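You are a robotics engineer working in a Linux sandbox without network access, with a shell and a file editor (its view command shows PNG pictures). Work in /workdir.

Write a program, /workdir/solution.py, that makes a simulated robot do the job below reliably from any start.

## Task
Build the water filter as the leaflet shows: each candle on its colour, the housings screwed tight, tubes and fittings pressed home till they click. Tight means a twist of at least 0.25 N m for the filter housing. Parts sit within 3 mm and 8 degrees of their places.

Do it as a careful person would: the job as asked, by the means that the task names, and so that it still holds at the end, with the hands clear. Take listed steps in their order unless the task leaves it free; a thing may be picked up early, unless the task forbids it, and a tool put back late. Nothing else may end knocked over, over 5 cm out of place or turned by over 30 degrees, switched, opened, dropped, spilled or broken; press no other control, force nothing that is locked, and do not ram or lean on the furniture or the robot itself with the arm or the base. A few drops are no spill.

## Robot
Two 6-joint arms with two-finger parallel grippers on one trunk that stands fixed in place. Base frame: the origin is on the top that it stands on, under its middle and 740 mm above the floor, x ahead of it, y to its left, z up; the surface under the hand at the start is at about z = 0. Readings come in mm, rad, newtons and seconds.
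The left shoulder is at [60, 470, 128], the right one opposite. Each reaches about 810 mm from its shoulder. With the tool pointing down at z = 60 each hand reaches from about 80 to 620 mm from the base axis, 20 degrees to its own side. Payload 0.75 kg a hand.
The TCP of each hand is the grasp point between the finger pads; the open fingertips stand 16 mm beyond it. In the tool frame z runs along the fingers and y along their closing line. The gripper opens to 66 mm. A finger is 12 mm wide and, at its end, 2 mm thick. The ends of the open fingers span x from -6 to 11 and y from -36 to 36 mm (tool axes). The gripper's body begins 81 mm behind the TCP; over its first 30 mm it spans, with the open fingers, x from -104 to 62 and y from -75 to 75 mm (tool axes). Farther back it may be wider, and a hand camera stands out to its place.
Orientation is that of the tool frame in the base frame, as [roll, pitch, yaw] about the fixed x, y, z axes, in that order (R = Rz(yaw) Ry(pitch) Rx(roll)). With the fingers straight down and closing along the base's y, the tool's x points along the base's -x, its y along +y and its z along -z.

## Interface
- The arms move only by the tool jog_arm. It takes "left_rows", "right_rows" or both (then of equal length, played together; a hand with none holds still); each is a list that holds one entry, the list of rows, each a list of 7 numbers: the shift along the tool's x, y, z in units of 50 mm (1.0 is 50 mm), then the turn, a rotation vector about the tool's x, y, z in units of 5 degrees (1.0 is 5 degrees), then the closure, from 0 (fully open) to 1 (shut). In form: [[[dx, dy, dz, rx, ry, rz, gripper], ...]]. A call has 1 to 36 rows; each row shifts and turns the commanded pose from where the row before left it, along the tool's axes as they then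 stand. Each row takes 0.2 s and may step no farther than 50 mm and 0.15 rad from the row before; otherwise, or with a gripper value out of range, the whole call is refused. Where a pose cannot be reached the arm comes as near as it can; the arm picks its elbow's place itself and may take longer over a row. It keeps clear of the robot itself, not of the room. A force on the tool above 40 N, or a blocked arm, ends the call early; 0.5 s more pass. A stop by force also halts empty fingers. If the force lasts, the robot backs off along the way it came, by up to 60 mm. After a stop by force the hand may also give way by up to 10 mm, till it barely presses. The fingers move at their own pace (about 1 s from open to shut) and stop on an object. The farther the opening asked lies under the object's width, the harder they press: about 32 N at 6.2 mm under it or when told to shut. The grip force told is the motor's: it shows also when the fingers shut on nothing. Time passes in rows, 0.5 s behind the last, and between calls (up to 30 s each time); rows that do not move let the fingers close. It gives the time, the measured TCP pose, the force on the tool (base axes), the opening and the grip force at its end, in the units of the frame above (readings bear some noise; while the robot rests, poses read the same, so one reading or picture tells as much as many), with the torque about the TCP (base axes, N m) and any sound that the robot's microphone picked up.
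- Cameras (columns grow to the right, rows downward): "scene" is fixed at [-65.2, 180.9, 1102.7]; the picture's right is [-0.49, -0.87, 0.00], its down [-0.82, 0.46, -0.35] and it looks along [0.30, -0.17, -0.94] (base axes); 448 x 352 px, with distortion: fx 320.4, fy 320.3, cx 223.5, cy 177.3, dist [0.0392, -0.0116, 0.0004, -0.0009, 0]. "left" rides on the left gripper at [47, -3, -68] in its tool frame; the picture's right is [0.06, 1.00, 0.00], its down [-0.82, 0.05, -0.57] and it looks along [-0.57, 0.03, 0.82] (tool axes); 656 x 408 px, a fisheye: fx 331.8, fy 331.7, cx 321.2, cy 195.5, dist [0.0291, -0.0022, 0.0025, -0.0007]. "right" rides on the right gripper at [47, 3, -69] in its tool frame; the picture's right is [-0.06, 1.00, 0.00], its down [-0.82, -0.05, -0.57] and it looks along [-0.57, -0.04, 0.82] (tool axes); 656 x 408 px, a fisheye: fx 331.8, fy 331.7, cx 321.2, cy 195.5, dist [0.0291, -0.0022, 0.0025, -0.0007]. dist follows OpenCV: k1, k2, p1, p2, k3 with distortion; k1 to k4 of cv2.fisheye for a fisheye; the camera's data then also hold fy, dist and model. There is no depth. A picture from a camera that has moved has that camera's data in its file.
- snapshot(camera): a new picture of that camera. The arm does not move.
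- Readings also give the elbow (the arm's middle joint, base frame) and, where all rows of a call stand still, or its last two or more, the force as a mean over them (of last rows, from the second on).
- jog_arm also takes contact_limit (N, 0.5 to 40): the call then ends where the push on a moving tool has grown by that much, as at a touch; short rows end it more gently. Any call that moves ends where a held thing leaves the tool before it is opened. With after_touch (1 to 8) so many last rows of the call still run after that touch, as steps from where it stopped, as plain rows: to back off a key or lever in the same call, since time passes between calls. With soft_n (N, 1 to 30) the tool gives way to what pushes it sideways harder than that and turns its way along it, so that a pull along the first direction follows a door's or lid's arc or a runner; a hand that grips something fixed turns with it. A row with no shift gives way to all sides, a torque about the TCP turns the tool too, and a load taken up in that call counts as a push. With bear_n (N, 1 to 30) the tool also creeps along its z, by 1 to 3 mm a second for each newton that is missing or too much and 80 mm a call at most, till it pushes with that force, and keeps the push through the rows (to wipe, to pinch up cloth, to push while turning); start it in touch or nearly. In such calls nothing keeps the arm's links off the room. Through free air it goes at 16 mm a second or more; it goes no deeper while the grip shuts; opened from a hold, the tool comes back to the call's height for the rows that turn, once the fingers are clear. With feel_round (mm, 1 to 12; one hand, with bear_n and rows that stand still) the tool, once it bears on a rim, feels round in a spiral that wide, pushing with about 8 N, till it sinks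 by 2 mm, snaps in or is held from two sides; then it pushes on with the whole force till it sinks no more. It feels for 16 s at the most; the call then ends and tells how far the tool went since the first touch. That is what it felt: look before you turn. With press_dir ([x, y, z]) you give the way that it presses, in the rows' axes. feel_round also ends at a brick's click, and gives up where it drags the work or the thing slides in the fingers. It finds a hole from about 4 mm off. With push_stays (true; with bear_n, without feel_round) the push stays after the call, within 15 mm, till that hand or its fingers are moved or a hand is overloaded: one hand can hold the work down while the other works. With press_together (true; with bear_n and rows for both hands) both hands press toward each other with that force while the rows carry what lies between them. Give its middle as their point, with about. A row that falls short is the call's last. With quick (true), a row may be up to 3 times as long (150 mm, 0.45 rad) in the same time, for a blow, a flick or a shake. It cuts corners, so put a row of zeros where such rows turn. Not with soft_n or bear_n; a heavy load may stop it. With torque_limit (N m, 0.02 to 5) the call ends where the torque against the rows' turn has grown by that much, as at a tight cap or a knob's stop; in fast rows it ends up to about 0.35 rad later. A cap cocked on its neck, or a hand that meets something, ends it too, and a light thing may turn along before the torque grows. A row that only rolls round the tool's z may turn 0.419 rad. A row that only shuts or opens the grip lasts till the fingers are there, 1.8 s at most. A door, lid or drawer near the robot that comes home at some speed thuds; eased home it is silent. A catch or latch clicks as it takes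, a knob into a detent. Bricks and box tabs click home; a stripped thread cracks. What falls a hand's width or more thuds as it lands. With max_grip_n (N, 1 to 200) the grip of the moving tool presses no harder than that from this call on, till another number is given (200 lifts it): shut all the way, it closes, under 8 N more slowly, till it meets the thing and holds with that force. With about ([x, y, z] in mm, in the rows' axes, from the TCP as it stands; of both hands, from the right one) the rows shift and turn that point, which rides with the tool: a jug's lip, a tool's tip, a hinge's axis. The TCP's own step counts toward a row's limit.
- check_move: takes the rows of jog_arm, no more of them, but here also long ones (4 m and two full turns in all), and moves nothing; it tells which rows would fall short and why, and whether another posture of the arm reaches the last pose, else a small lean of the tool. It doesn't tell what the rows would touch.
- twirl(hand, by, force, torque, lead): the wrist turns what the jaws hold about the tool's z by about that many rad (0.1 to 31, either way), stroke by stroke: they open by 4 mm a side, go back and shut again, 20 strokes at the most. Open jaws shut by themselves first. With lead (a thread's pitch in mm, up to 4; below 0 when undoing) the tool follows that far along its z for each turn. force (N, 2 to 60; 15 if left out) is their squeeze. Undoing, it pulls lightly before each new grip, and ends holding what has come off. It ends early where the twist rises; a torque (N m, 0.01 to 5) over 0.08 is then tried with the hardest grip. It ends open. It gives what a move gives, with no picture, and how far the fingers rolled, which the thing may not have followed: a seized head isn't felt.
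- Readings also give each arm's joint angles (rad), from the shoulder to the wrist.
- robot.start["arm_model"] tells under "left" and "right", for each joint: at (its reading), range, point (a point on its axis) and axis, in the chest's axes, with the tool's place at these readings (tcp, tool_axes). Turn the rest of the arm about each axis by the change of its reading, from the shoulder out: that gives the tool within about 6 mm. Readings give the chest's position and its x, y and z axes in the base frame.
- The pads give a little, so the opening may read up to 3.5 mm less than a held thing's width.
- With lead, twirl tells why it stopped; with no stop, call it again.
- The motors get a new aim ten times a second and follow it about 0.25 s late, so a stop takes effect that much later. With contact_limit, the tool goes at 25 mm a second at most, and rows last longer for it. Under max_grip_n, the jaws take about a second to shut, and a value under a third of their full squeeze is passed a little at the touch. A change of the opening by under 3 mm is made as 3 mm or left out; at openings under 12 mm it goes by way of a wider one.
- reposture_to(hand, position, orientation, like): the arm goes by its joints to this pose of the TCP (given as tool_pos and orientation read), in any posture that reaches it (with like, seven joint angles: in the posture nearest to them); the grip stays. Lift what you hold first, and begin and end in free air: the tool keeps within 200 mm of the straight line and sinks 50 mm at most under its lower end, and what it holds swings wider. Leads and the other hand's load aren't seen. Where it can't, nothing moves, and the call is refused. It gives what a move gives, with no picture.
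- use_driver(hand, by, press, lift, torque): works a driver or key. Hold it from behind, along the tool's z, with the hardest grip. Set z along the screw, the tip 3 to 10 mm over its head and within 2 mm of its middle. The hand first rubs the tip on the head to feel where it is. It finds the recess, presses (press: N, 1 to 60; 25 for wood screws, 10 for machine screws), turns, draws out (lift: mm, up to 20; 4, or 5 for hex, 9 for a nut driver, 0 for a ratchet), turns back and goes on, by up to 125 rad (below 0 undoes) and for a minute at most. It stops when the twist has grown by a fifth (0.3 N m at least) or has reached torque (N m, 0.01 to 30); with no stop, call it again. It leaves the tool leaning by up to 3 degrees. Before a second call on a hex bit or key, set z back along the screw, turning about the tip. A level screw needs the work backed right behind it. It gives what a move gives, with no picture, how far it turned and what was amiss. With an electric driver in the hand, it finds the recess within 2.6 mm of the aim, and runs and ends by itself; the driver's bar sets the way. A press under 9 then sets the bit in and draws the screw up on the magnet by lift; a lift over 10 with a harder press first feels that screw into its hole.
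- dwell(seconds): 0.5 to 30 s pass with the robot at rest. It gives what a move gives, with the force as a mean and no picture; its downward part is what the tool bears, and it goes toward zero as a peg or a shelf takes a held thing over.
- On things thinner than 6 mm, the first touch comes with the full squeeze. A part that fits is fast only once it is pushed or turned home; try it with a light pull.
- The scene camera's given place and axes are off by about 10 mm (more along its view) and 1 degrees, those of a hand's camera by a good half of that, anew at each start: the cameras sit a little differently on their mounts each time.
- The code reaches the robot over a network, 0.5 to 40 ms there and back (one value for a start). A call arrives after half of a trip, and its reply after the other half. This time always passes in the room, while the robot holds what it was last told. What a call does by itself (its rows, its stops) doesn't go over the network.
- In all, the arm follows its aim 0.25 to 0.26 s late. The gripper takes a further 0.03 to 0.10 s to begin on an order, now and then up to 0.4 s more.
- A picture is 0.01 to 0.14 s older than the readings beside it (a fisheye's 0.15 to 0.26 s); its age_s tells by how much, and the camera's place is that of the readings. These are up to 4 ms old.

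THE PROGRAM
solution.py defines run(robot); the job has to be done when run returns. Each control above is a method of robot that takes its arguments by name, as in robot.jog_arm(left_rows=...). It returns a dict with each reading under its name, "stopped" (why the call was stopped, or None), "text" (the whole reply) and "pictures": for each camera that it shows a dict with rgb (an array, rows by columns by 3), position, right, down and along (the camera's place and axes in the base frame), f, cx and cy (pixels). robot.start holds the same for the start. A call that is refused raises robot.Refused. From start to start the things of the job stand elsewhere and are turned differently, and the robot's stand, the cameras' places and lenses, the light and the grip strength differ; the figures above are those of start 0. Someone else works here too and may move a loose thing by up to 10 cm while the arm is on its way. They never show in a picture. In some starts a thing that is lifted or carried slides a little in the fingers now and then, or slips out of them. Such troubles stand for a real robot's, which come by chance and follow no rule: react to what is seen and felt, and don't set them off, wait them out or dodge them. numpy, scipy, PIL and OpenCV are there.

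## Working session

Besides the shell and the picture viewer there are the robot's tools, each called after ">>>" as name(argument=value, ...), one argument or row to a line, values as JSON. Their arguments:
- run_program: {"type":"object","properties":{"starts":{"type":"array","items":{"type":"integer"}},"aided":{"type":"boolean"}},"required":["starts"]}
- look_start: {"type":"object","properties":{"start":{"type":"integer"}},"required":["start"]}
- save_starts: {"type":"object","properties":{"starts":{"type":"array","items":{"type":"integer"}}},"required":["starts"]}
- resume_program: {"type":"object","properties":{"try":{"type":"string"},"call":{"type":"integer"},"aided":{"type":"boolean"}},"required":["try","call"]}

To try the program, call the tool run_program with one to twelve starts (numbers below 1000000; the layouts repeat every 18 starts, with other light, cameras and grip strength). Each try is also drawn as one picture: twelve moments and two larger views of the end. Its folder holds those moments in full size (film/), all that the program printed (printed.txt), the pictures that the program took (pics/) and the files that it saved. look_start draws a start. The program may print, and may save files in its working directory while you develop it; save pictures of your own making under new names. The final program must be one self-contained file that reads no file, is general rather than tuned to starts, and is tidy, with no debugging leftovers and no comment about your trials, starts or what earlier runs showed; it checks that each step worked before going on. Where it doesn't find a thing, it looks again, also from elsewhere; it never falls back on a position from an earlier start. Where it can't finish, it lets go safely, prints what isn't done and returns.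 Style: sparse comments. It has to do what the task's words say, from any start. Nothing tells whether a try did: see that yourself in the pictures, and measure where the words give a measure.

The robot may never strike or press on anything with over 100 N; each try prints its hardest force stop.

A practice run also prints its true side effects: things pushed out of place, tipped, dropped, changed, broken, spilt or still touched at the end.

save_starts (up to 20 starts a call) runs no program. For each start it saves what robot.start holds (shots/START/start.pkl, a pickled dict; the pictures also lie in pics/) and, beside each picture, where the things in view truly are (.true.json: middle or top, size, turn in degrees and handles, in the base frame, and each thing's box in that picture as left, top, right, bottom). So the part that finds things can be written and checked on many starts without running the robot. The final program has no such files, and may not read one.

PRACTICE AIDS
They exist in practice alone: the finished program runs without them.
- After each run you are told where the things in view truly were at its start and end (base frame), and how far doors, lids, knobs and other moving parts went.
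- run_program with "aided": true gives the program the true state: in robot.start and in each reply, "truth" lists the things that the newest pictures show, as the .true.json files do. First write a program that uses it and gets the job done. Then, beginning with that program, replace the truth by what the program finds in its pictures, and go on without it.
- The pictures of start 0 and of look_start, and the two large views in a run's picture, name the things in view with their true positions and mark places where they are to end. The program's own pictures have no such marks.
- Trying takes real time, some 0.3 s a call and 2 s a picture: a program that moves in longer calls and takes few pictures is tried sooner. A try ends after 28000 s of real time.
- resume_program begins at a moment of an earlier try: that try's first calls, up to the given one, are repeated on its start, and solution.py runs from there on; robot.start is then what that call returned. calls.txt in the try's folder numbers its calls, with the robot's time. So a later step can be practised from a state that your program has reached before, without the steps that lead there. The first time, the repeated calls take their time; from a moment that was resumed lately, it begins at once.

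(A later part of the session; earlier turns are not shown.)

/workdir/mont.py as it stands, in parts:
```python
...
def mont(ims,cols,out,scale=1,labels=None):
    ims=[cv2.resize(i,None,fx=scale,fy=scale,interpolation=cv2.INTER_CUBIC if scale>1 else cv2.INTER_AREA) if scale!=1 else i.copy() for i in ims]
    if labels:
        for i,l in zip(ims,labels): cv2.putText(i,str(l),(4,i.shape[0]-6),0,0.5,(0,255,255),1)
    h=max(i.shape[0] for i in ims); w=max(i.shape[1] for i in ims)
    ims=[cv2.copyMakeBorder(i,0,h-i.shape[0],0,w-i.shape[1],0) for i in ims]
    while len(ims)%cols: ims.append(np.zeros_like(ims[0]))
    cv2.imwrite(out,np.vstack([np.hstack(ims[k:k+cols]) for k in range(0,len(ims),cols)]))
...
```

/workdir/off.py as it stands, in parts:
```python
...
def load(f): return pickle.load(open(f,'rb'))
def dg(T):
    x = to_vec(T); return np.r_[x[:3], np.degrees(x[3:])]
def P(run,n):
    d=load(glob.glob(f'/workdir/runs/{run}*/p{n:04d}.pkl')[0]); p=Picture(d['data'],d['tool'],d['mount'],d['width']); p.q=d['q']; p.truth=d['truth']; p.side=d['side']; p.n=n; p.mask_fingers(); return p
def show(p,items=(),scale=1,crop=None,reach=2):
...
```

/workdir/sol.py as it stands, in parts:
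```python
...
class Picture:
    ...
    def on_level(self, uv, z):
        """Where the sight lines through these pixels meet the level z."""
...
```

```bash
cd /workdir && cat src/b_arm.py src/c_job.py && cat build.py dev.py off.py exp.py
```

```text
# ---------------------------------------------------------------- the arms

JOINTS = [0, 1, 3, 4, 5, 6]
DOWN = pose(np.diag([-1., 1., -1.]))
OPEN = 66.
PLAY = np.array([5., 8., 8., 4., 2., 5.]) / 1000


def hand_at(p, yaw=0., lean=0., bank=0.):
    """Fingers down; lean swings them ahead about their closing line, bank swings them sideways."""
    return upright(p, yaw) @ turn('x', bank) @ turn('y', -lean) @ DOWN


class Arm:
    def __init__(self, robot, side):
        self.robot, self.side = robot, side
        start = robot.start
        model = start['arm_model'][side]
        self.axes = unit(np.array(model['axis'], float)[JOINTS])
        self.points = np.array(model['point'], float)[JOINTS] + start['chest position']
        self.zero = np.array(model['at'])[JOINTS]
        self.limits = np.array(model['range'])[JOINTS]
        self.home = pose(Rotation.from_matrix(np.array(model['tool_axes']).T).as_matrix(),
                         np.add(model['tcp'], start['chest position']))
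        self.offsets, self.base, self.slack = np.zeros(6), np.zeros(3), np.zeros(6)
        self.read(start)
        self.closure = 1 - min(self.width / OPEN, 1.)
        shot = start['pictures'][side]
        axes = Rotation.from_matrix(np.array([shot['right'], shot['down'], shot['along']]).T).as_matrix()
        self.mount = inv(self.tool) @ pose(axes, shot['position'])

    def chain(self, q):
        T, axes, points = np.eye(4), [], []
        for axis, point, angle in zip(self.axes, self.points, q - self.zero):
            axes.append(T[:3, :3] @ axis)
            points.append(apply(T, point))
            R = rot(axis * angle)
            T = T @ pose(R, point - R @ point)
        T = T @ self.home
        return T, np.c_[np.cross(axes, T[:3, 3] - points), axes].T

    def solve(self, T, q):
        for _ in range(40):
            now, J = self.chain(q)
            miss = np.r_[T[:3, 3] - now[:3, 3], 200 * rotvec(T[:3, :3] @ now[:3, :3].T)]
            if np.abs(miss).max() < .005:
                return q
            J[3:] *= 200
            step = np.linalg.solve(J.T @ J + 4 * np.eye(6), J.T @ miss)
            q = q + step * min(1., .5 / np.abs(step).max())
        return None

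    def true_pose(self, q):
        return pose(p=self.base) @ self.chain(q + self.offsets)[0]

    def joints_for(self, T):
        """Joint readings that put the fingers at T, elbow up and wrist unflipped; None if there are none."""
        T = pose(p=-self.base) @ T
        wrist = T[:3, 3] - 200 * T[:3, 2] - self.points[1]
        heading = np.arctan2(wrist[1], wrist[0])
        sign = self.axes[0, 2]
        twist = (heading - np.arctan2(-T[0, 1], T[1, 1]) + np.pi) % (2 * np.pi) - np.pi
        q = self.solve(T, np.array([sign * heading, 0, 1.6, 0, 1.4, sign * twist]))
        if q is None:
            return None
        q = q - self.offsets
        inside = (q > self.limits[:, 0] + .04).all() and (q < self.limits[:, 1] - .04).all()
        return q if inside else None

    def read(self, reply):
        self.reply = reply
        told = pose(Rotation.from_euler('xyz', reply[self.side + '_orientation']).as_matrix(), reply[self.side + '_tool_pos'])
        coarse = np.array(reply[self.side + '_joint angles'])[JOINTS]
        q = self.solve(told, coarse)
        self.q = coarse if q is None or np.abs(q - coarse).max() > .01 else q
        self.width = reply[self.side + '_gripper_width']
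        self.force = np.array(reply[self.side + '_force'])

    @property
    def tool(self):
        return self.true_pose(self.q)

    def jog(self, rows, **options):
        for k in range(0, len(rows), 36):
            self.read(self.robot.jog_arm(**{self.side + '_rows': [rows[k:k + 36]]}, **options))
            if self.reply['stopped']:
                break
        return self.reply

    def still(self, n):
        return [[0., 0., 0., 0., 0., 0., self.closure]] * n

    def rows(self, A, B, stride):
        way, spin = B[:3, 3] - A[:3, 3], rotvec(A[:3, :3].T @ B[:3, :3])
        n = max(1, int(np.ceil(max(np.linalg.norm(way) / stride, np.linalg.norm(spin) / .14))))
        return [[*map(float, (A[:3, :3] @ rot(spin * k / n)).T @ way / n / 50), *map(float, np.degrees(spin) / n / 5), self.closure]
                for k in range(n)]

    def drive(self, goals, stride, wait=0, **options):
        """Runs through joint goals in straight lines, taking up the play that friction leaves in each joint."""
        before, aim = self.q, self.chain(self.q + self.slack)[0]
        q, slack, rows = self.q, self.slack, []
        for goal in goals:
            (A, _), (B, J) = self.chain(q), self.chain(goal)
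            ending = np.linalg.lstsq(J, np.r_[B[:3, 3] - A[:3, 3], rotvec(B[:3, :3] @ A[:3, :3].T)], rcond=None)[0]
            moves = np.abs(ending) > 4e-4
            slack = np.where(moves, np.sign(ending) * np.maximum(PLAY, np.sign(ending) * slack), slack)
            target = self.chain(goal + slack)[0]
            rows += self.rows(aim, target, stride)
            q, aim = goal, target
        self.jog(rows + self.still(wait), **options)
        ran = np.abs(self.q - before) > .002
        left = np.clip(q + slack - self.q, -1.6 * PLAY, 1.6 * PLAY)
        self.slack = np.where(ran & moves, np.sign(ending) * PLAY, left)
        if self.reply['stopped']:
            self.slack = np.zeros(6)
        return self.reply['stopped']

    def move(self, *path, stride=40., wait=0, **options):
        goals = [self.joints_for(T) for T in path]
        if any(goal is None for goal in goals):
            raise Trouble('a pose is out of reach')
        return self.drive(goals, stride, wait, **options)

    def settle(self, T, tip=(0, 0, 15), within=.5, height=1., tries=8):
        """Brings a point of the tool to where pose T puts it; small errors are left to the finer wrist joints."""
        tip = np.asarray(tip, float)
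        for _ in range(tries):
            now = self.tool
            miss = np.r_[apply(T, tip) - apply(now, tip), rotvec(T[:3, :3] @ now[:3, :3].T)]
            if np.hypot(*miss[:2]) < within and abs(miss[2]) < height and np.linalg.norm(miss[3:]) < .015:
                return True
            J = self.chain(self.q + self.offsets)[1]
            J[:3] += np.cross(J[3:].T, now[:3, :3] @ tip).T
            weight = np.array([1, 1, .6 * within / height, 30, 30, 30])
            J, miss = J * weight[:, None], miss * weight
            best = None
            for used in ([3, 4], [3, 4, 5], [0, 3, 4, 5], [1, 3, 4, 5], [2, 3, 4, 5], [1, 2, 3, 4, 5], [0, 1, 2, 3, 4, 5]):
                step = np.zeros(6)
                step[used] = np.linalg.lstsq(J[:, used], miss, rcond=None)[0]
                cost = np.sum((J @ step - miss) ** 2) + np.sum((J[:, used] * .0008) ** 2)
                if best is None or cost < best[0]:
                    best = cost, step
            if self.drive([self.q + best[1]], 10.):
                return False
        return False

    def grip(self, width, **options):
        self.closure = float(np.clip(1 - width / OPEN, 0, 1))
        self.jog(self.still(2), **options)
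        return self.width

    def look(self, masked=True):
        self.jog(self.still(1))
        picture = Picture(self.robot.snapshot(camera=self.side)['pictures'][self.side], self.tool, self.mount, self.width)
        picture.q = self.q
        if masked:
            picture.mask_fingers()
        return picture


# ---------------------------------------------------------------- calibration

def find_head(picture):
    """The filter head, from its green and its cream seat."""
    spots = {colour: [picture.on_level(b.mean(0), DISC) for b in picture.blobs(colour, 120)] for colour in ('green', 'cream')}
    best = Fit(None, 0, 0)
    for green in spots['green']:
        for cream in spots['cream']:
            way = cream - green
            if abs(np.linalg.norm(way) - 180) < 25:
                guess = upright((green + cream) / 2 * [1, 1, 0], np.degrees(np.arctan2(-way[0], way[1])))
                found = fit([(picture, picture.camera, head_model)], guess, spread(20, 6), (20, 12, 6, 3, 2))
                if found.hits > best.hits:
                    best = found
    return best


def fit_mount(arm, pictures):
    """Where the camera really sits, from the outlines of the fingers."""
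    views = [(p, np.eye(4), finger_model(p.width)) for p in pictures]
    given = inv(arm.mount)
    tries = [fit(views, given, spread(8, .5), (24, 12, 6, 3, 2), start=shift(x, y) @ given)
             for x, y in ((0, 0), (6, 0), (-6, 0), (0, 6), (0, -6))]
    best = max(tries, key=lambda f: f.hits)
    if best.hits < .45 * best.tried:
        raise Trouble('the fingers are not seen clearly')
    arm.mount = inv(best.T)


def fit_joints(arm, sightings, head, head_known):
    """Joint offsets that make all sightings of the head agree; returns the head's pose."""
    loose, tight = spread(50, 10), spread(2, .5)
    sure = np.r_[np.radians([1 if head_known else .01, .6, .6, 2, 2, 3]), (2, 2, 3) if head_known else (.01, .01, 3)]

    def misses(x):
        arm.offsets, arm.base = x[:6], x[6:9]
        T = upright([*x[9:11], 0], x[11]) if not head_known else head
        out = [to_vec(inv(arm.true_pose(q) @ arm.mount) @ T @ inv(seen)) / spread(.5, .15) for q, seen in sightings]
        return np.r_[np.ravel(out), x[:9] / sure]

    x = least_squares(misses, np.r_[arm.offsets, arm.base, head[:2, 3], yaw_of(head)], loss='soft_l1', x_scale=[.01] * 6 + [1] * 6).x
    arm.fit_miss = misses(x)[:-9].reshape(-1, 6)
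    return head if head_known else upright([*x[9:11], 0], x[11])


SURVEYS = {
    'right': [((-25, -10, 200), 0, 0, 0), ((-70, -60, 150), 0, 20, 0), ((-10, -110, 160), 80, 0, 0), ((-10, 20, 150), 55, 25, 0),
              ((-30, 80, 160), -50, 0, 0), ((-50, 0, 160), 0, -10, -20)],
    'left': [((-20, 200, 190), -80, 10, 0), ((-50, 130, 150), -70, 30, 0), ((-60, 150, 160), -20, 10, -15), ((-10, 170, 150), -115, 10, 0),
             ((-10, 200, 150), -85, 0, 0)],
}


def calibrate(arm, head=None):
    """Looks at the head and the fingers from several sides to learn the camera's mount and the joints' offsets."""
    known = head is not None
    if not known:
        for spot in ((280, -170, 240), (280, -260, 240), (260, -80, 240), (210, -170, 260), (350, -170, 240)):
            arm.move(hand_at(spot), wait=1)
            found = find_head(arm.look(masked=False))
            if found.hits > 150:
                head = upright(found.T[:3, 3] * [1, 1, 0], yaw_of(found.T))
                break
        else:
            raise Trouble('the filter head is not found')
    pictures = []
    for k, (spot, *angles) in enumerate(SURVEYS[arm.side]):
        T = head @ hand_at(spot, *angles)
        while arm.joints_for(T) is None and np.linalg.norm(T[:3, 3] - arm.points[1]) > 400:
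            T = pose(p=10 * unit((arm.points[1] - T[:3, 3]) * [1, 1, 0])) @ T
        arm.closure = (0., .45, 0., .3, 0., .15)[k]
        arm.move(T, wait=2)
        pictures.append(arm.look(masked=False))
    fit_mount(arm, pictures)
    sightings = []
    for picture in pictures:
        picture.mount = arm.mount
        picture.mask_fingers()
    for _ in range(2):
        sightings = []
        for picture in pictures:
            picture.tool = arm.true_pose(picture.q)
            view = [(picture, picture.camera, head_model)]
            found = fit(view, head, spread(20, 6), (20, 12, 6, 3, 2))
            if found.hits < .6 * found.tried:
                found = max(found, find_head(picture), key=lambda f: f.hits)
            if found.hits > max(110, .5 * found.tried):
                sightings.append((picture.q, inv(picture.camera) @ found.T))
                head = fit_joints(arm, sightings, head, known)
        if len(sightings) == len(pictures):
            break
    if len(sightings) < 3:
        raise Trouble('the %s arm could not be calibrated' % arm.side)
    return head
import sys,glob
s=''.join(open(f).read() for f in sorted(glob.glob('/workdir/src/*.py')))
open('/workdir/sol.py','w').write(s)
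if len(sys.argv)>1:
    s+=open('/workdir/dev.py').read()+''.join(open(f).read() for f in sys.argv[1:])
open('/workdir/solution.py','w').write(s)


import pickle, traceback, time
np.set_printoptions(precision=2, suppress=True, linewidth=200)
_log = open('log.txt', 'w')
def log(*a, **k):
    print(*a, file=_log, **k); _log.flush()
def dg(T):
    x = to_vec(T); return np.r_[x[:3], np.degrees(x[3:])]
class Spy:
    def __init__(s, robot, n=0):
        s._r = robot; s.n = n; s.start = robot.start; s.Refused = robot.Refused; s.truth = None; s.t = 0
    def __getattr__(s, name):
        f = getattr(s._r, name)
        def call(**kw):
            r = f(**kw); s.n += 1; s.truth = r.get('truth') or s.truth; s.t = r.get('t', s.t)
            extra = [l for l in r['text'].split('\n') if not l.startswith(('left', 'right', 'chest', 't:', 'taken'))]
            if extra or r.get('stopped'): log('   #%d t=%.0f' % (s.n, s.t), name, r.get('stopped'), extra)
            return r
        return call
_look = Arm.look
PICS = []
def _dlook(self, *a, **k):
    p = _look(self, *a, **k)
    n = self.robot.n
    pickle.dump(dict(data=p.data, tool=p.tool, mount=p.mount, width=p.width, q=p.q, side=self.side, truth=self.robot.truth), open('p%04d.pkl' % n, 'wb'))
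    p.n = n
    return p
Arm.look = _dlook
from sol import *
import pickle,glob
from mont import mont
np.set_printoptions(precision=2, suppress=True, linewidth=200)
def load(f): return pickle.load(open(f,'rb'))
def dg(T):
    x = to_vec(T); return np.r_[x[:3], np.degrees(x[3:])]
def P(run,n):
    d=load(glob.glob(f'/workdir/runs/{run}*/p{n:04d}.pkl')[0]); p=Picture(d['data'],d['tool'],d['mount'],d['width']); p.q=d['q']; p.truth=d['truth']; p.side=d['side']; p.n=n; p.mask_fingers(); return p
def show(p,items=(),scale=1,crop=None,reach=2):
    im=cv2.resize(np.ascontiguousarray(p.data['rgb'][...,::-1]),None,fx=scale,fy=scale,interpolation=cv2.INTER_CUBIC)
    def dots(uv,col):
        for q in (np.asarray(uv).reshape(-1,2)+.5)*scale-.5:
            if 0<=q[0]<im.shape[1]-1 and 0<=q[1]<im.shape[0]-1: im[int(q[1]):int(q[1])+2,int(q[0]):int(q[0])+2]=col
    for T,model in items:
        Tc=inv(p.camera)@T
        if not callable(model): dots(p.project(apply(Tc,model)),(255,0,255)); continue
        for e in model(inv(Tc)[:3,3]):
            dots(p.project(apply(Tc,e.points)),(0,0,255)); dots(p.trace(Tc,e,reach)[1],(0,255,0))
    if crop is not None:
        c,h=crop; c=np.asarray(c,float)
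        if len(c)==3: c=p.project(apply(inv(p.camera),c))
        im=cv2.getRectSubPix(im,(int(2*h*scale),int(2*h*scale)),tuple(float(round(v*scale))+.5 for v in c))
    cv2.putText(im,str(p.n),(3,14),0,.5,(0,255,255),1)
    return im
if __name__=='__main__':
    import sys
    mont([show(P(sys.argv[1],int(n))) for n in sys.argv[3:]],int(sys.argv[2]),'/workdir/v/a.png')
def run(robot):
    robot=Spy(robot); R=Arm(robot,'right'); L=Arm(robot,'left')
    L.move(hand_at([300,400,280],-20))
    m0=R.mount
    head=calibrate(R); log('head',dg(head),'mount',dg(inv(m0)@R.mount),'off',np.degrees(R.offsets),R.base,'\n',R.fit_miss*[.5,.5,.5,.15,.15,.15])
    rng=np.random.default_rng(0)
    for k in range(10):
        T=hand_at([rng.uniform(220,380),rng.uniform(-450,-50),170],rng.uniform(-30,60),rng.uniform(0,25))
        R.move(shift(0,0,30)@T); R.move(T,stride=10); e0=dg(inv(T)@R.tool); n=robot.n
        ok=R.settle(T,within=.35); log(e0,ok,robot.n-n,apply(R.tool,[0,0,15])-apply(T,[0,0,15]),end=' | ')
        T=shift(0,0,-5)@T; R.move(T,stride=5); log(apply(R.tool,[0,0,15])-apply(T,[0,0,15]))
    tr={}
    for t in robot.start['truth']: tr.setdefault(t['name'],[]).append(np.array(t['centre']))
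    def orbit(A,name,p,z,views):
        for yaw,lean,back in views:
            T=hand_at([p[0],p[1],z],yaw,lean)@shift(0,0,-back)
            if A.joints_for(T) is None: log('no reach',name,yaw,lean); continue
            A.move(pose(p=[0,0,max(0,190-A.tool[2,3])])@A.tool,pose(p=[0,0,max(0,190-T[2,3])])@T); A.move(T,stride=20,wait=1); log(name,A.look().n)
    R.closure=0
    orbit(R,'ring',tr['sealing ring'][1],18,[(0,0,50),(40,20,60)])
    orbit(R,'bung',tr['candle bung'][2],22,[(0,0,40),(0,30,50),(30,0,100)])
    orbit(R,'housing',tr['filter housing'][0],100,[(0,0,50),(40,25,50),(-30,25,60)])
    orbit(R,'candle',tr['sediment candle'][0],75,[(0,0,80),(50,25,60)])
    R.move(hand_at([330,-430,250])); log('right side',R.look().n)
    R.move(hand_at([330,-500,250],-60)); log('wall',R.look().n)
    R.move(hand_at([280,-400,250]))
    m0=L.mount
    calibrate(L,head); log('mount',dg(inv(m0)@L.mount),'off',np.degrees(L.offsets),L.base,'\n',L.fit_miss*[.5,.5,.5,.15,.15,.15])
    L.closure=0
    orbit(L,'tube',tr['link tube'][0],55,[(-90,0,50),(0,20,60),(-45,30,60)])
    g=tr['pressure gauge'][0]; e=tr['inlet elbow'][0]
    orbit(L,'gauge',g,45,[(0,25,60),(-60,35,60)])
    orbit(L,'elbow',e,45,[(0,25,70),(-30,40,70)])
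    L.move(hand_at([L.tool[0,3],L.tool[1,3],260]))
    for p,yaw,lean in (([-110,40,170],0,25),([-50,170,170],-60,25),([0,0,260],0,0),([-110,0,90],0,35)):
        L.move(hand_at([*(e+p)[:2],260],yaw,lean)); L.move(hand_at([*(e+p)[:2],p[2]],yaw,lean),wait=1); log('spout',L.look().n); L.move(hand_at([*(e+p)[:2],260],yaw,lean))
    L.move(hand_at([300,200,200],-90,45))
    for yaw,w in ((0,66),(0,10),(90,10),(-90,66)):
        R.closure=1-w/66; R.move(hand_at([280,-90,200],yaw),wait=2); L.robot.n; log('gripper',L.look().n,dg(R.tool))
        pickle.dump(R.tool,open('rt%04d.pkl'%robot.n,'wb'))
    pickle.dump(head,open('head.pkl','wb'))
```

```bash
cd /workdir && python3 off.py 007 2 116 120 124 147 150 108 && cat mont.py
```

```text
import sys,cv2,pickle,numpy as np
def mont(ims,cols,out,scale=1,labels=None):
    ims=[cv2.resize(i,None,fx=scale,fy=scale,interpolation=cv2.INTER_CUBIC if scale>1 else cv2.INTER_AREA) if scale!=1 else i.copy() for i in ims]
    if labels:
        for i,l in zip(ims,labels): cv2.putText(i,str(l),(4,i.shape[0]-6),0,0.5,(0,255,255),1)
    h=max(i.shape[0] for i in ims); w=max(i.shape[1] for i in ims)
    ims=[cv2.copyMakeBorder(i,0,h-i.shape[0],0,w-i.shape[1],0) for i in ims]
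    while len(ims)%cols: ims.append(np.zeros_like(ims[0]))
    cv2.imwrite(out,np.vstack([np.hstack(ims[k:k+cols]) for k in range(0,len(ims),cols)]))
def bgr(f): return np.ascontiguousarray(pickle.load(open(f,'rb'))['pic']['rgb'][...,::-1])
if __name__=='__main__':
    cols=int(sys.argv[1]); sc=float(sys.argv[2]); fs=sys.argv[3:]
    mont([bgr(f) if f.endswith('pkl') else cv2.imread(f) for f in fs],cols,'v/a.png',sc,[f.split('/')[-1][:-4] for f in fs])
```

View /workdir/v/a.png

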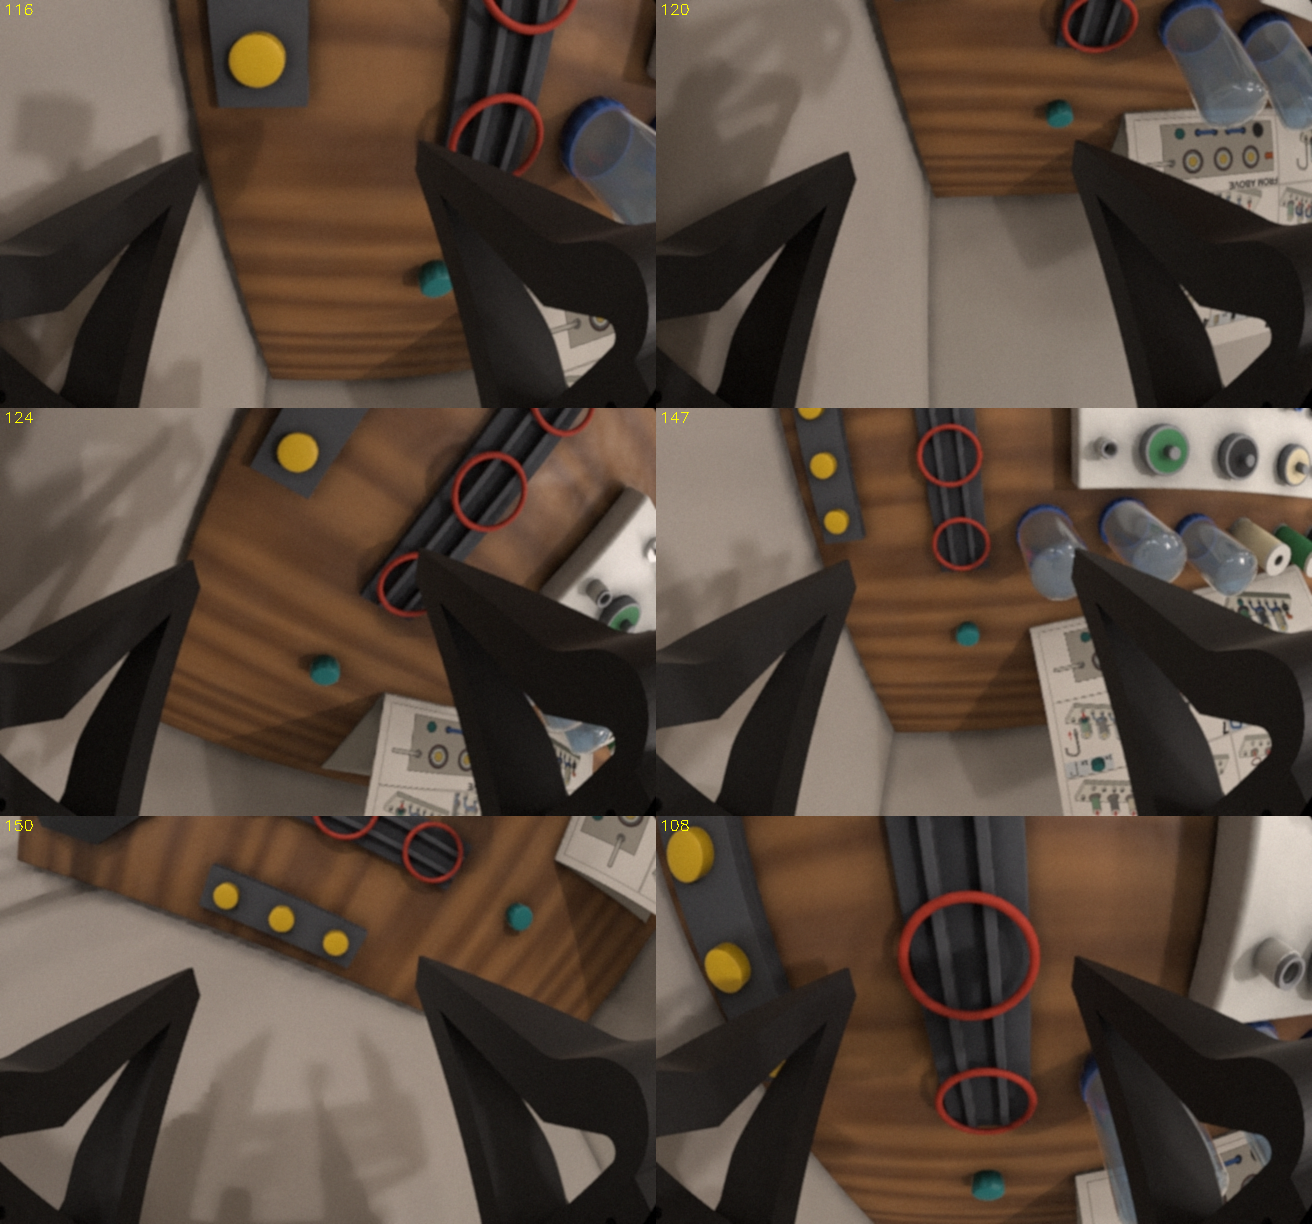

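View /workdir/start0/pics/000_scene.png

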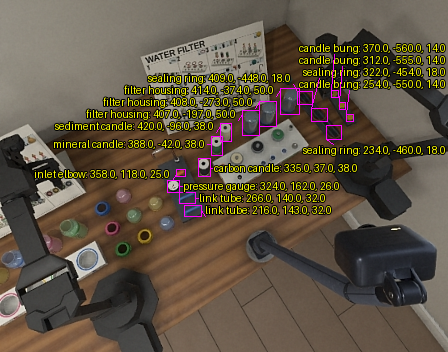

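```bash
cd /workdir && cat > t10.py <<'E'
from off import *
for n,pts in ((116,[(178,10),(190,100),(225,260),(265,370),(300,378),(440,375)]),(150,[(20,865-816),(150,915-816),(300,968-816),(410,1008-816)]),(147,[(782-656,415-408),(810-656,530-408),(890-656,725-408),(950-656,730-408)])):
    p=P('007',n); print(n,dg(p.tool)); print(p.on_level(pts,0))
E
python3 t10.py; grep -n "force" runs/007_start12/log.txt | head -5 | cut -c1-600; sed -n 112,124p runs/007_start12/calls.txt | cut -c1-200
python3 - <<'E'
import json,glob
for s in range(18):
    tr={}
    for f in glob.glob(f'/workdir/shots/{s}/pics/*.true.json'):
        d=json.load(open(f)); d=d if isinstance(d,list) else d.get('things',d)
        for t in d: tr[(t['name'],tuple(round(c) for c in t['centre'][:2]))]=1
    print(s,sorted(k[1] for k in tr if 'bung' in k[0]),sorted(k[1] for k in tr if 'sealing' in k[0]))
E
```

```text
116 [ 396.63 -541.92   93.6    -7.27  177.22    0.78]
[[ 357.35 -605.97    0.  ]
 [ 405.13 -605.84    0.  ]
 [ 529.93 -604.85    0.  ]
 [ 737.29 -595.45    0.  ]
 [ 759.86 -553.24    0.  ]
 [ 769.69 -365.36    0.  ]]
150 [ 331.34 -500.9   251.53  -90.11 -154.95    0.04]
[[ -14.42 -626.86    0.  ]
 [ 187.49 -624.34    0.  ]
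 [ 363.13 -612.55    0.  ]
 [ 500.36 -600.75    0.  ]]
147 [ 326.52 -428.71  245.45   -0.26  179.71    1.76]
[[ 265.09 -605.85    0.  ]
 [ 390.76 -604.76    0.  ]
 [ 742.42 -589.78    0.  ]
 [ 758.09 -488.44    0.  ]]
20:   #114 t=116 jog_arm stopped in row 7 (right hand): the force on the tool passed its limit at 43 N (the readings are from after the stop); the commanded pose is now the measured one ['stops so far: 1, the hardest at 43 N', 'stopped in row 7 (right hand): the force on the tool passed its limit at 43 N (the readings are from after the stop); the commanded pose is now the measured one']
24:   #118 t=120 jog_arm stopped in row 3 (right hand): the force on the tool passed its limit at 40 N (the readings are from after the stop); the commanded pose is now the measured one ['stops so far: 2, the hardest at 43 N', 'stopped in row 3 (right hand): the force on the tool passed its limit at 40 N (the readings are from after the stop); the commanded pose is now the measured one']
28:   #122 t=124 jog_arm stopped in row 6 (right hand): the force on the tool passed its limit at 40 N (the readings are from after the stop); the commanded pose is now the measured one ['stops so far: 3, the hardest at 43 N', 'stopped in row 6 (right hand): the force on the tool passed its limit at 40 N (the readings are from after the stop); the commanded pose is now the measured one']
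112 111.5 s snapshot
113 114.1 s jog_arm
114 115.9 s jog_arm
115 116.7 s jog_arm
116 116.7 s snapshot
117 118.7 s jog_arm
118 119.8 s jog_arm
119 120.5 s jog_arm
120 120.5 s snapshot
121 122.4 s jog_arm
122 124.0 s jog_arm
123 124.7 s jog_arm
124 124.7 s snapshot
0 [(254, -550), (312, -555), (370, -560)] [(234, -460), (322, -454), (409, -448)]
1 [(177, -569), (232, -551), (287, -532)] [(227, -451), (315, -445), (403, -438)]
2 [(189, -528), (247, -528), (305, -528)] [(286, -446), (374, -441), (462, -437)]
3 [(110, -595), (168, -592), (226, -590)] [(233, -511), (321, -510), (409, -509)]
4 [(164, -557), (222, -562), (280, -566)] [(240, -451), (328, -461), (415, -472)]
5 [(252, -543), (307, -525), (362, -508)] [(293, -440), (381, -430), (468, -421)]
6 [(191, -537), (249, -531), (306, -525)] [(277, -460), (365, -451), (453, -443)]
7 [(235, -553), (293, -554), (351, -555)] [(255, -472), (343, -479), (430, -485)]
8 [(168, -583), (224, -566), (279, -549)] [(220, -461), (308, -462), (396, -464)]
9 [(269, -547), (326, -538), (384, -529)] [(198, -441), (286, -439), (374, -436)]
10 [(176, -562), (234, -560), (292, -558)] [(273, -441), (361, -446), (449, -451)]
11 [(245, -592), (301, -575), (356, -559)] [(240, -486), (328, -484), (416, -482)]
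12 [(260, -570), (318, -569), (376, -568)] [(236, -454), (324, -450), (412, -446)]
13 [(195, -581), (253, -577), (311, -574)] [(207, -471), (295, -472), (383, -473)]
14 [(199, -556), (257, -556), (315, -557)] [(361, -456), (448, -449), (536, -443)]
15 [(173, -570), (231, -565), (289, -560)] [(284, -464), (372, -455), (459, -447)]
16 [(245, -544), (303, -549), (361, -554)] [(255, -443), (343, -444), (431, -445)]
17 [(228, -582), (283, -566), (339, -549)] [(287, -469), (375, -470), (463, -471)]
```

```bash
cd /workdir && python3 off.py 007 2 219 222 225 228 && cp v/a.png v/b.png
```

```text
(no output)
```

View /workdir/v/b.png

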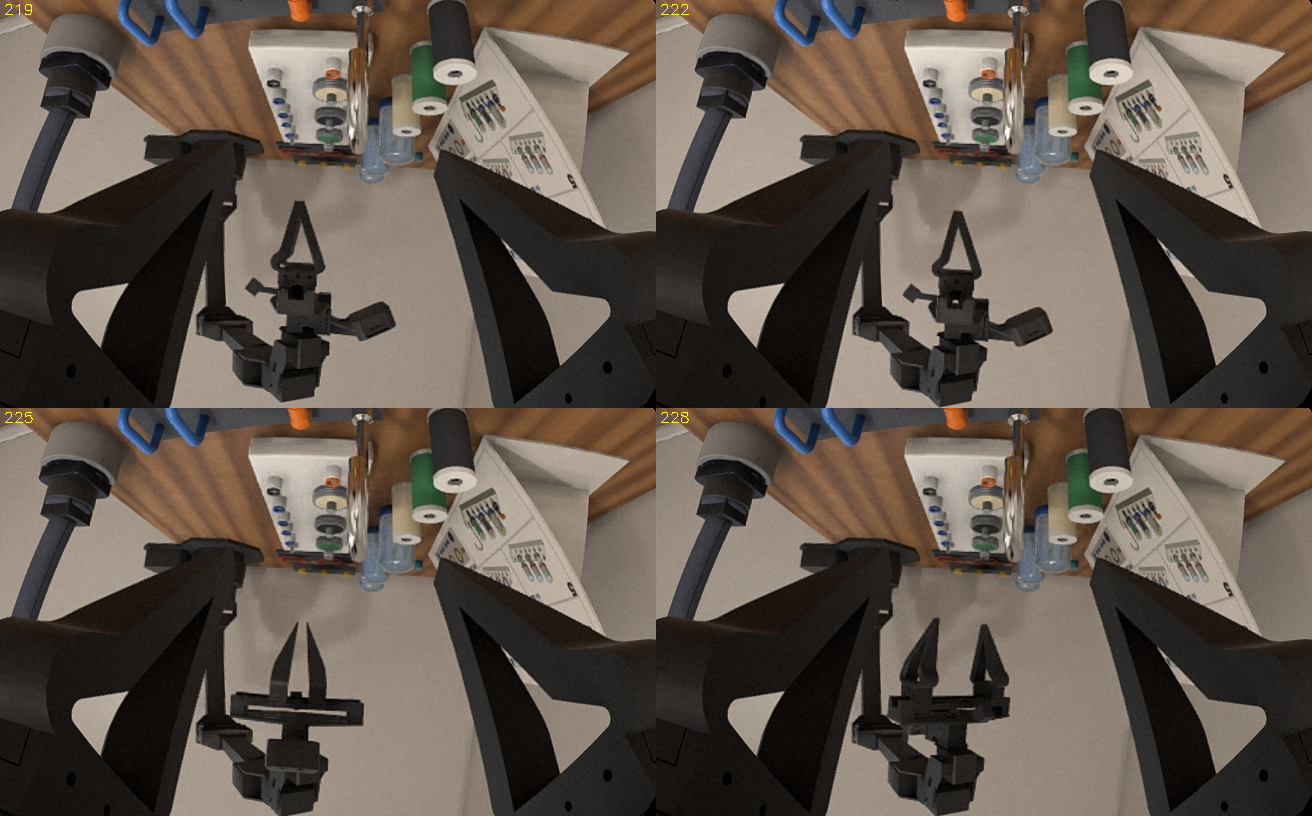

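```bash
cd /workdir && python3 off.py 007 2 128 132 140 144 170 174
```

```text
(no output)
```

View /workdir/v/a.png

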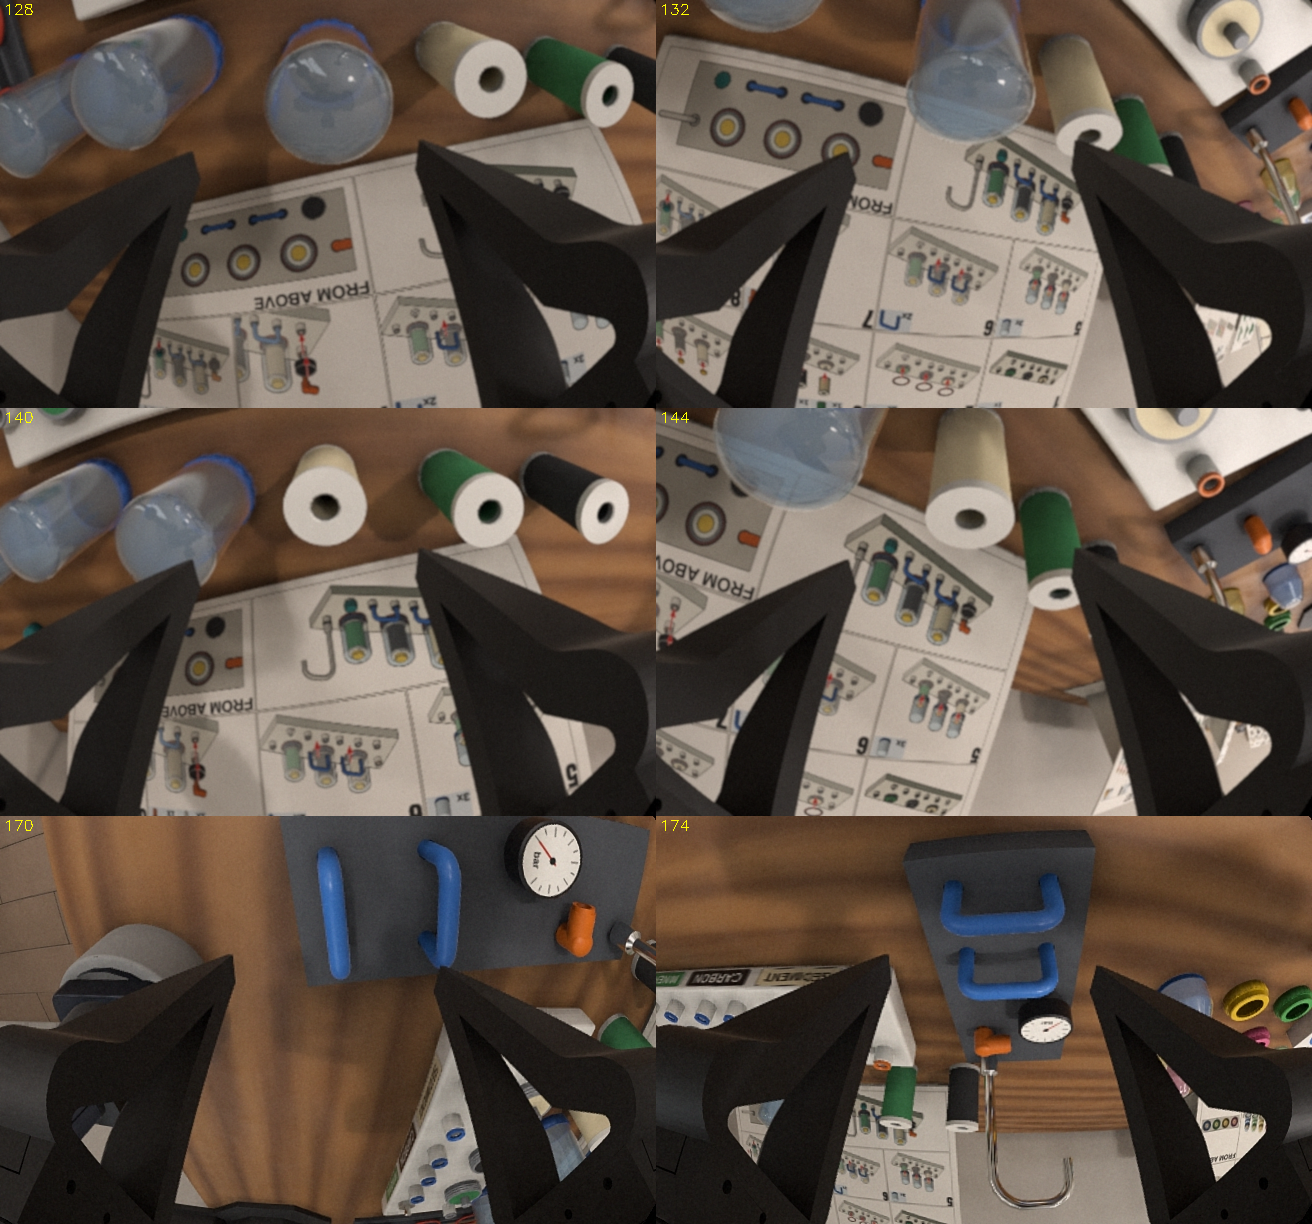

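```bash
cd /workdir && python3 off.py 007 2 182 186 190 194 199 204 209 214 && cp v/a.png v/b.png
```

```text
(no output)
```

View /workdir/v/b.png

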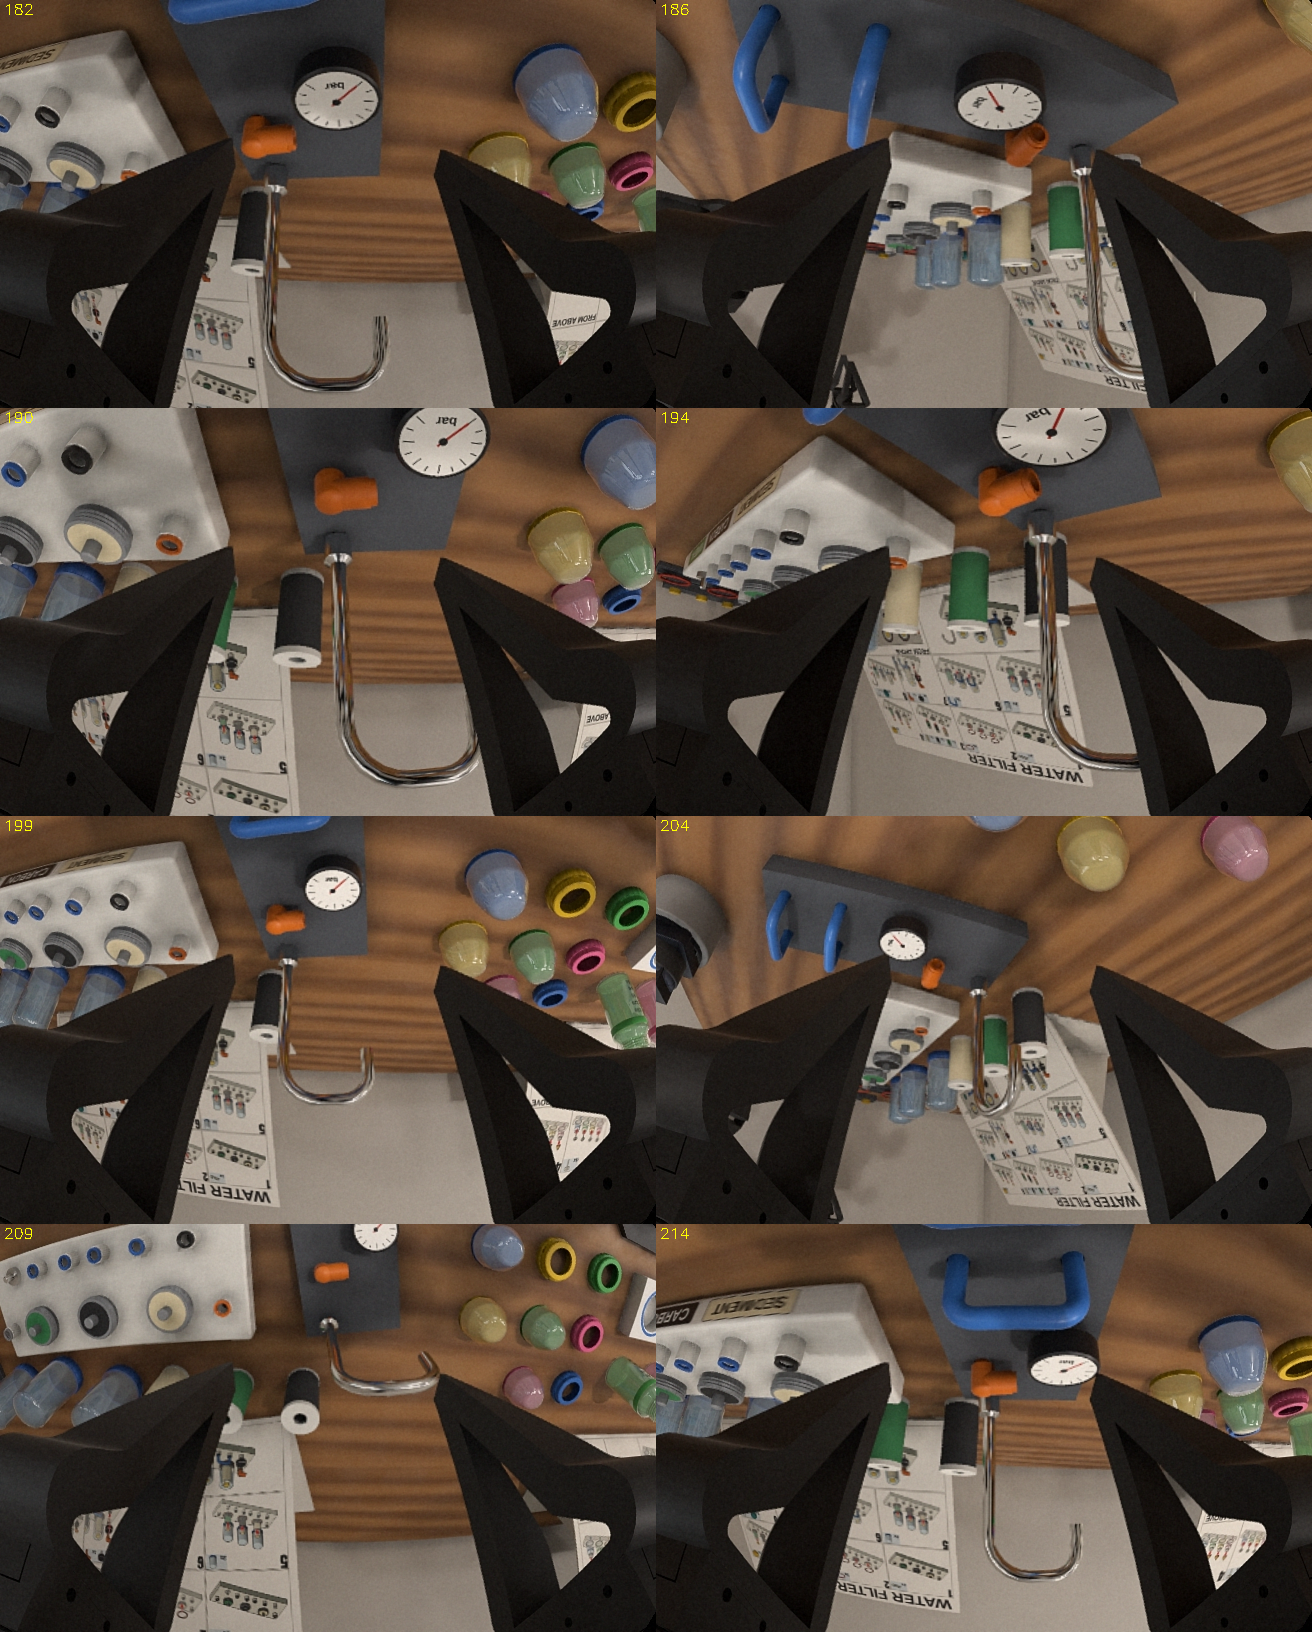

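```bash
cd /workdir && cat > t10.py <<'E'
from off import *
ims=[]
for n,c,h in ((190,(346,85),50),(194,(352,85),50),(186,(370,140),50),(190,(338,150),50),(194,(388,130),50),(186,(342,90),50),(116,(258,60),50),(116,(433,278),25),(124,(324,262),25),(108,(331,369),25),(108,(620,145),50),(108,(70,150),50)):
    ims.append(show(P('007',n),scale=160/h,crop=(c,h))[::-1,::-1])
mont(ims,4,'v/a.png')
seen=set()
for n in (108,116,128,140,170,182,190,209,124):
    for t in P('007',n).truth:
        k=(t['name'],tuple(t['centre']))
        if k not in seen: seen.add(k); print({a:b for a,b in t.items() if a not in('box',)})
E
python3 t10.py | grep -v -i "bottle\|teat\|collar"
```

```text
{'name': 'sealing ring', 'centre': [236.0, -454.0, 18.0], 'size': [56.0, 56.0, 4.0], 'yaw': -87.0, 'tilt': 0, 'foot_top_z': [16.0, 20.0]}
{'name': 'sediment candle', 'centre': [405.0, -103.0, 38.0], 'size': [37.0, 37.0, 75.0], 'yaw': -87.0, 'tilt': 0, 'foot_top_z': [0.0, 75.0]}
{'name': 'candle bung', 'centre': [260.0, -570.0, 14.0], 'size': [24.0, 24.0, 17.0], 'yaw': -89.0, 'tilt': 0, 'foot_top_z': [5.0, 22.0]}
{'name': 'sealing ring', 'centre': [324.0, -450.0, 18.0], 'size': [56.0, 56.0, 4.0], 'yaw': -87.0, 'tilt': 0, 'foot_top_z': [16.0, 20.0]}
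{'name': 'carbon candle', 'centre': [404.0, 56.0, 38.0], 'size': [37.0, 37.0, 75.0], 'yaw': -97.0, 'tilt': 0, 'foot_top_z': [0.0, 75.0]}
{'name': 'candle bung', 'centre': [318.0, -569.0, 14.0], 'size': [24.0, 24.0, 17.0], 'yaw': -89.0, 'tilt': 0, 'foot_top_z': [5.0, 22.0]}
{'name': 'sealing ring', 'centre': [412.0, -446.0, 18.0], 'size': [56.0, 56.0, 4.0], 'yaw': -87.0, 'tilt': 0, 'foot_top_z': [16.0, 20.0]}
{'name': 'mineral candle', 'centre': [408.0, -22.0, 38.0], 'size': [37.0, 37.0, 75.0], 'yaw': -83.0, 'tilt': 0, 'foot_top_z': [0.0, 75.0]}
{'name': 'candle bung', 'centre': [376.0, -568.0, 14.0], 'size': [24.0, 24.0, 17.0], 'yaw': -89.0, 'tilt': 0, 'foot_top_z': [5.0, 22.0]}
{'name': 'filter housing', 'centre': [413.0, -180.0, 50.0], 'size': [57.0, 57.0, 100.0], 'yaw': -92.0, 'tilt': 0, 'foot_top_z': [0.0, 100.0]}
{'name': 'filter housing', 'centre': [398.0, -275.0, 50.0], 'size': [57.0, 57.0, 100.0], 'yaw': -87.0, 'tilt': 0, 'foot_top_z': [0.0, 100.0]}
{'name': 'filter housing', 'centre': [407.0, -361.0, 50.0], 'size': [57.0, 57.0, 100.0], 'yaw': -87.0, 'tilt': 0, 'foot_top_z': [0.0, 100.0]}
{'name': 'link tube', 'centre': [124.0, 68.0, 32.0], 'size': [62.0, 10.0, 54.0], 'yaw': -80.0, 'tilt': 0, 'foot_top_z': [5.0, 60.0]}
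{'name': 'link tube', 'centre': [173.0, 77.0, 32.0], 'size': [62.0, 10.0, 54.0], 'yaw': -80.0, 'tilt': 0, 'foot_top_z': [5.0, 60.0]}
{'name': 'inlet elbow', 'centre': [268.0, 77.0, 25.0], 'size': [30.0, 16.0, 41.0], 'yaw': -80.0, 'tilt': 3, 'foot_top_z': [4.0, 47.0]}
{'name': 'pressure gauge', 'centre': [225.0, 112.0, 26.0], 'size': [40.0, 40.0, 42.0], 'yaw': -80.0, 'tilt': 0, 'foot_top_z': [5.0, 47.0]}
```

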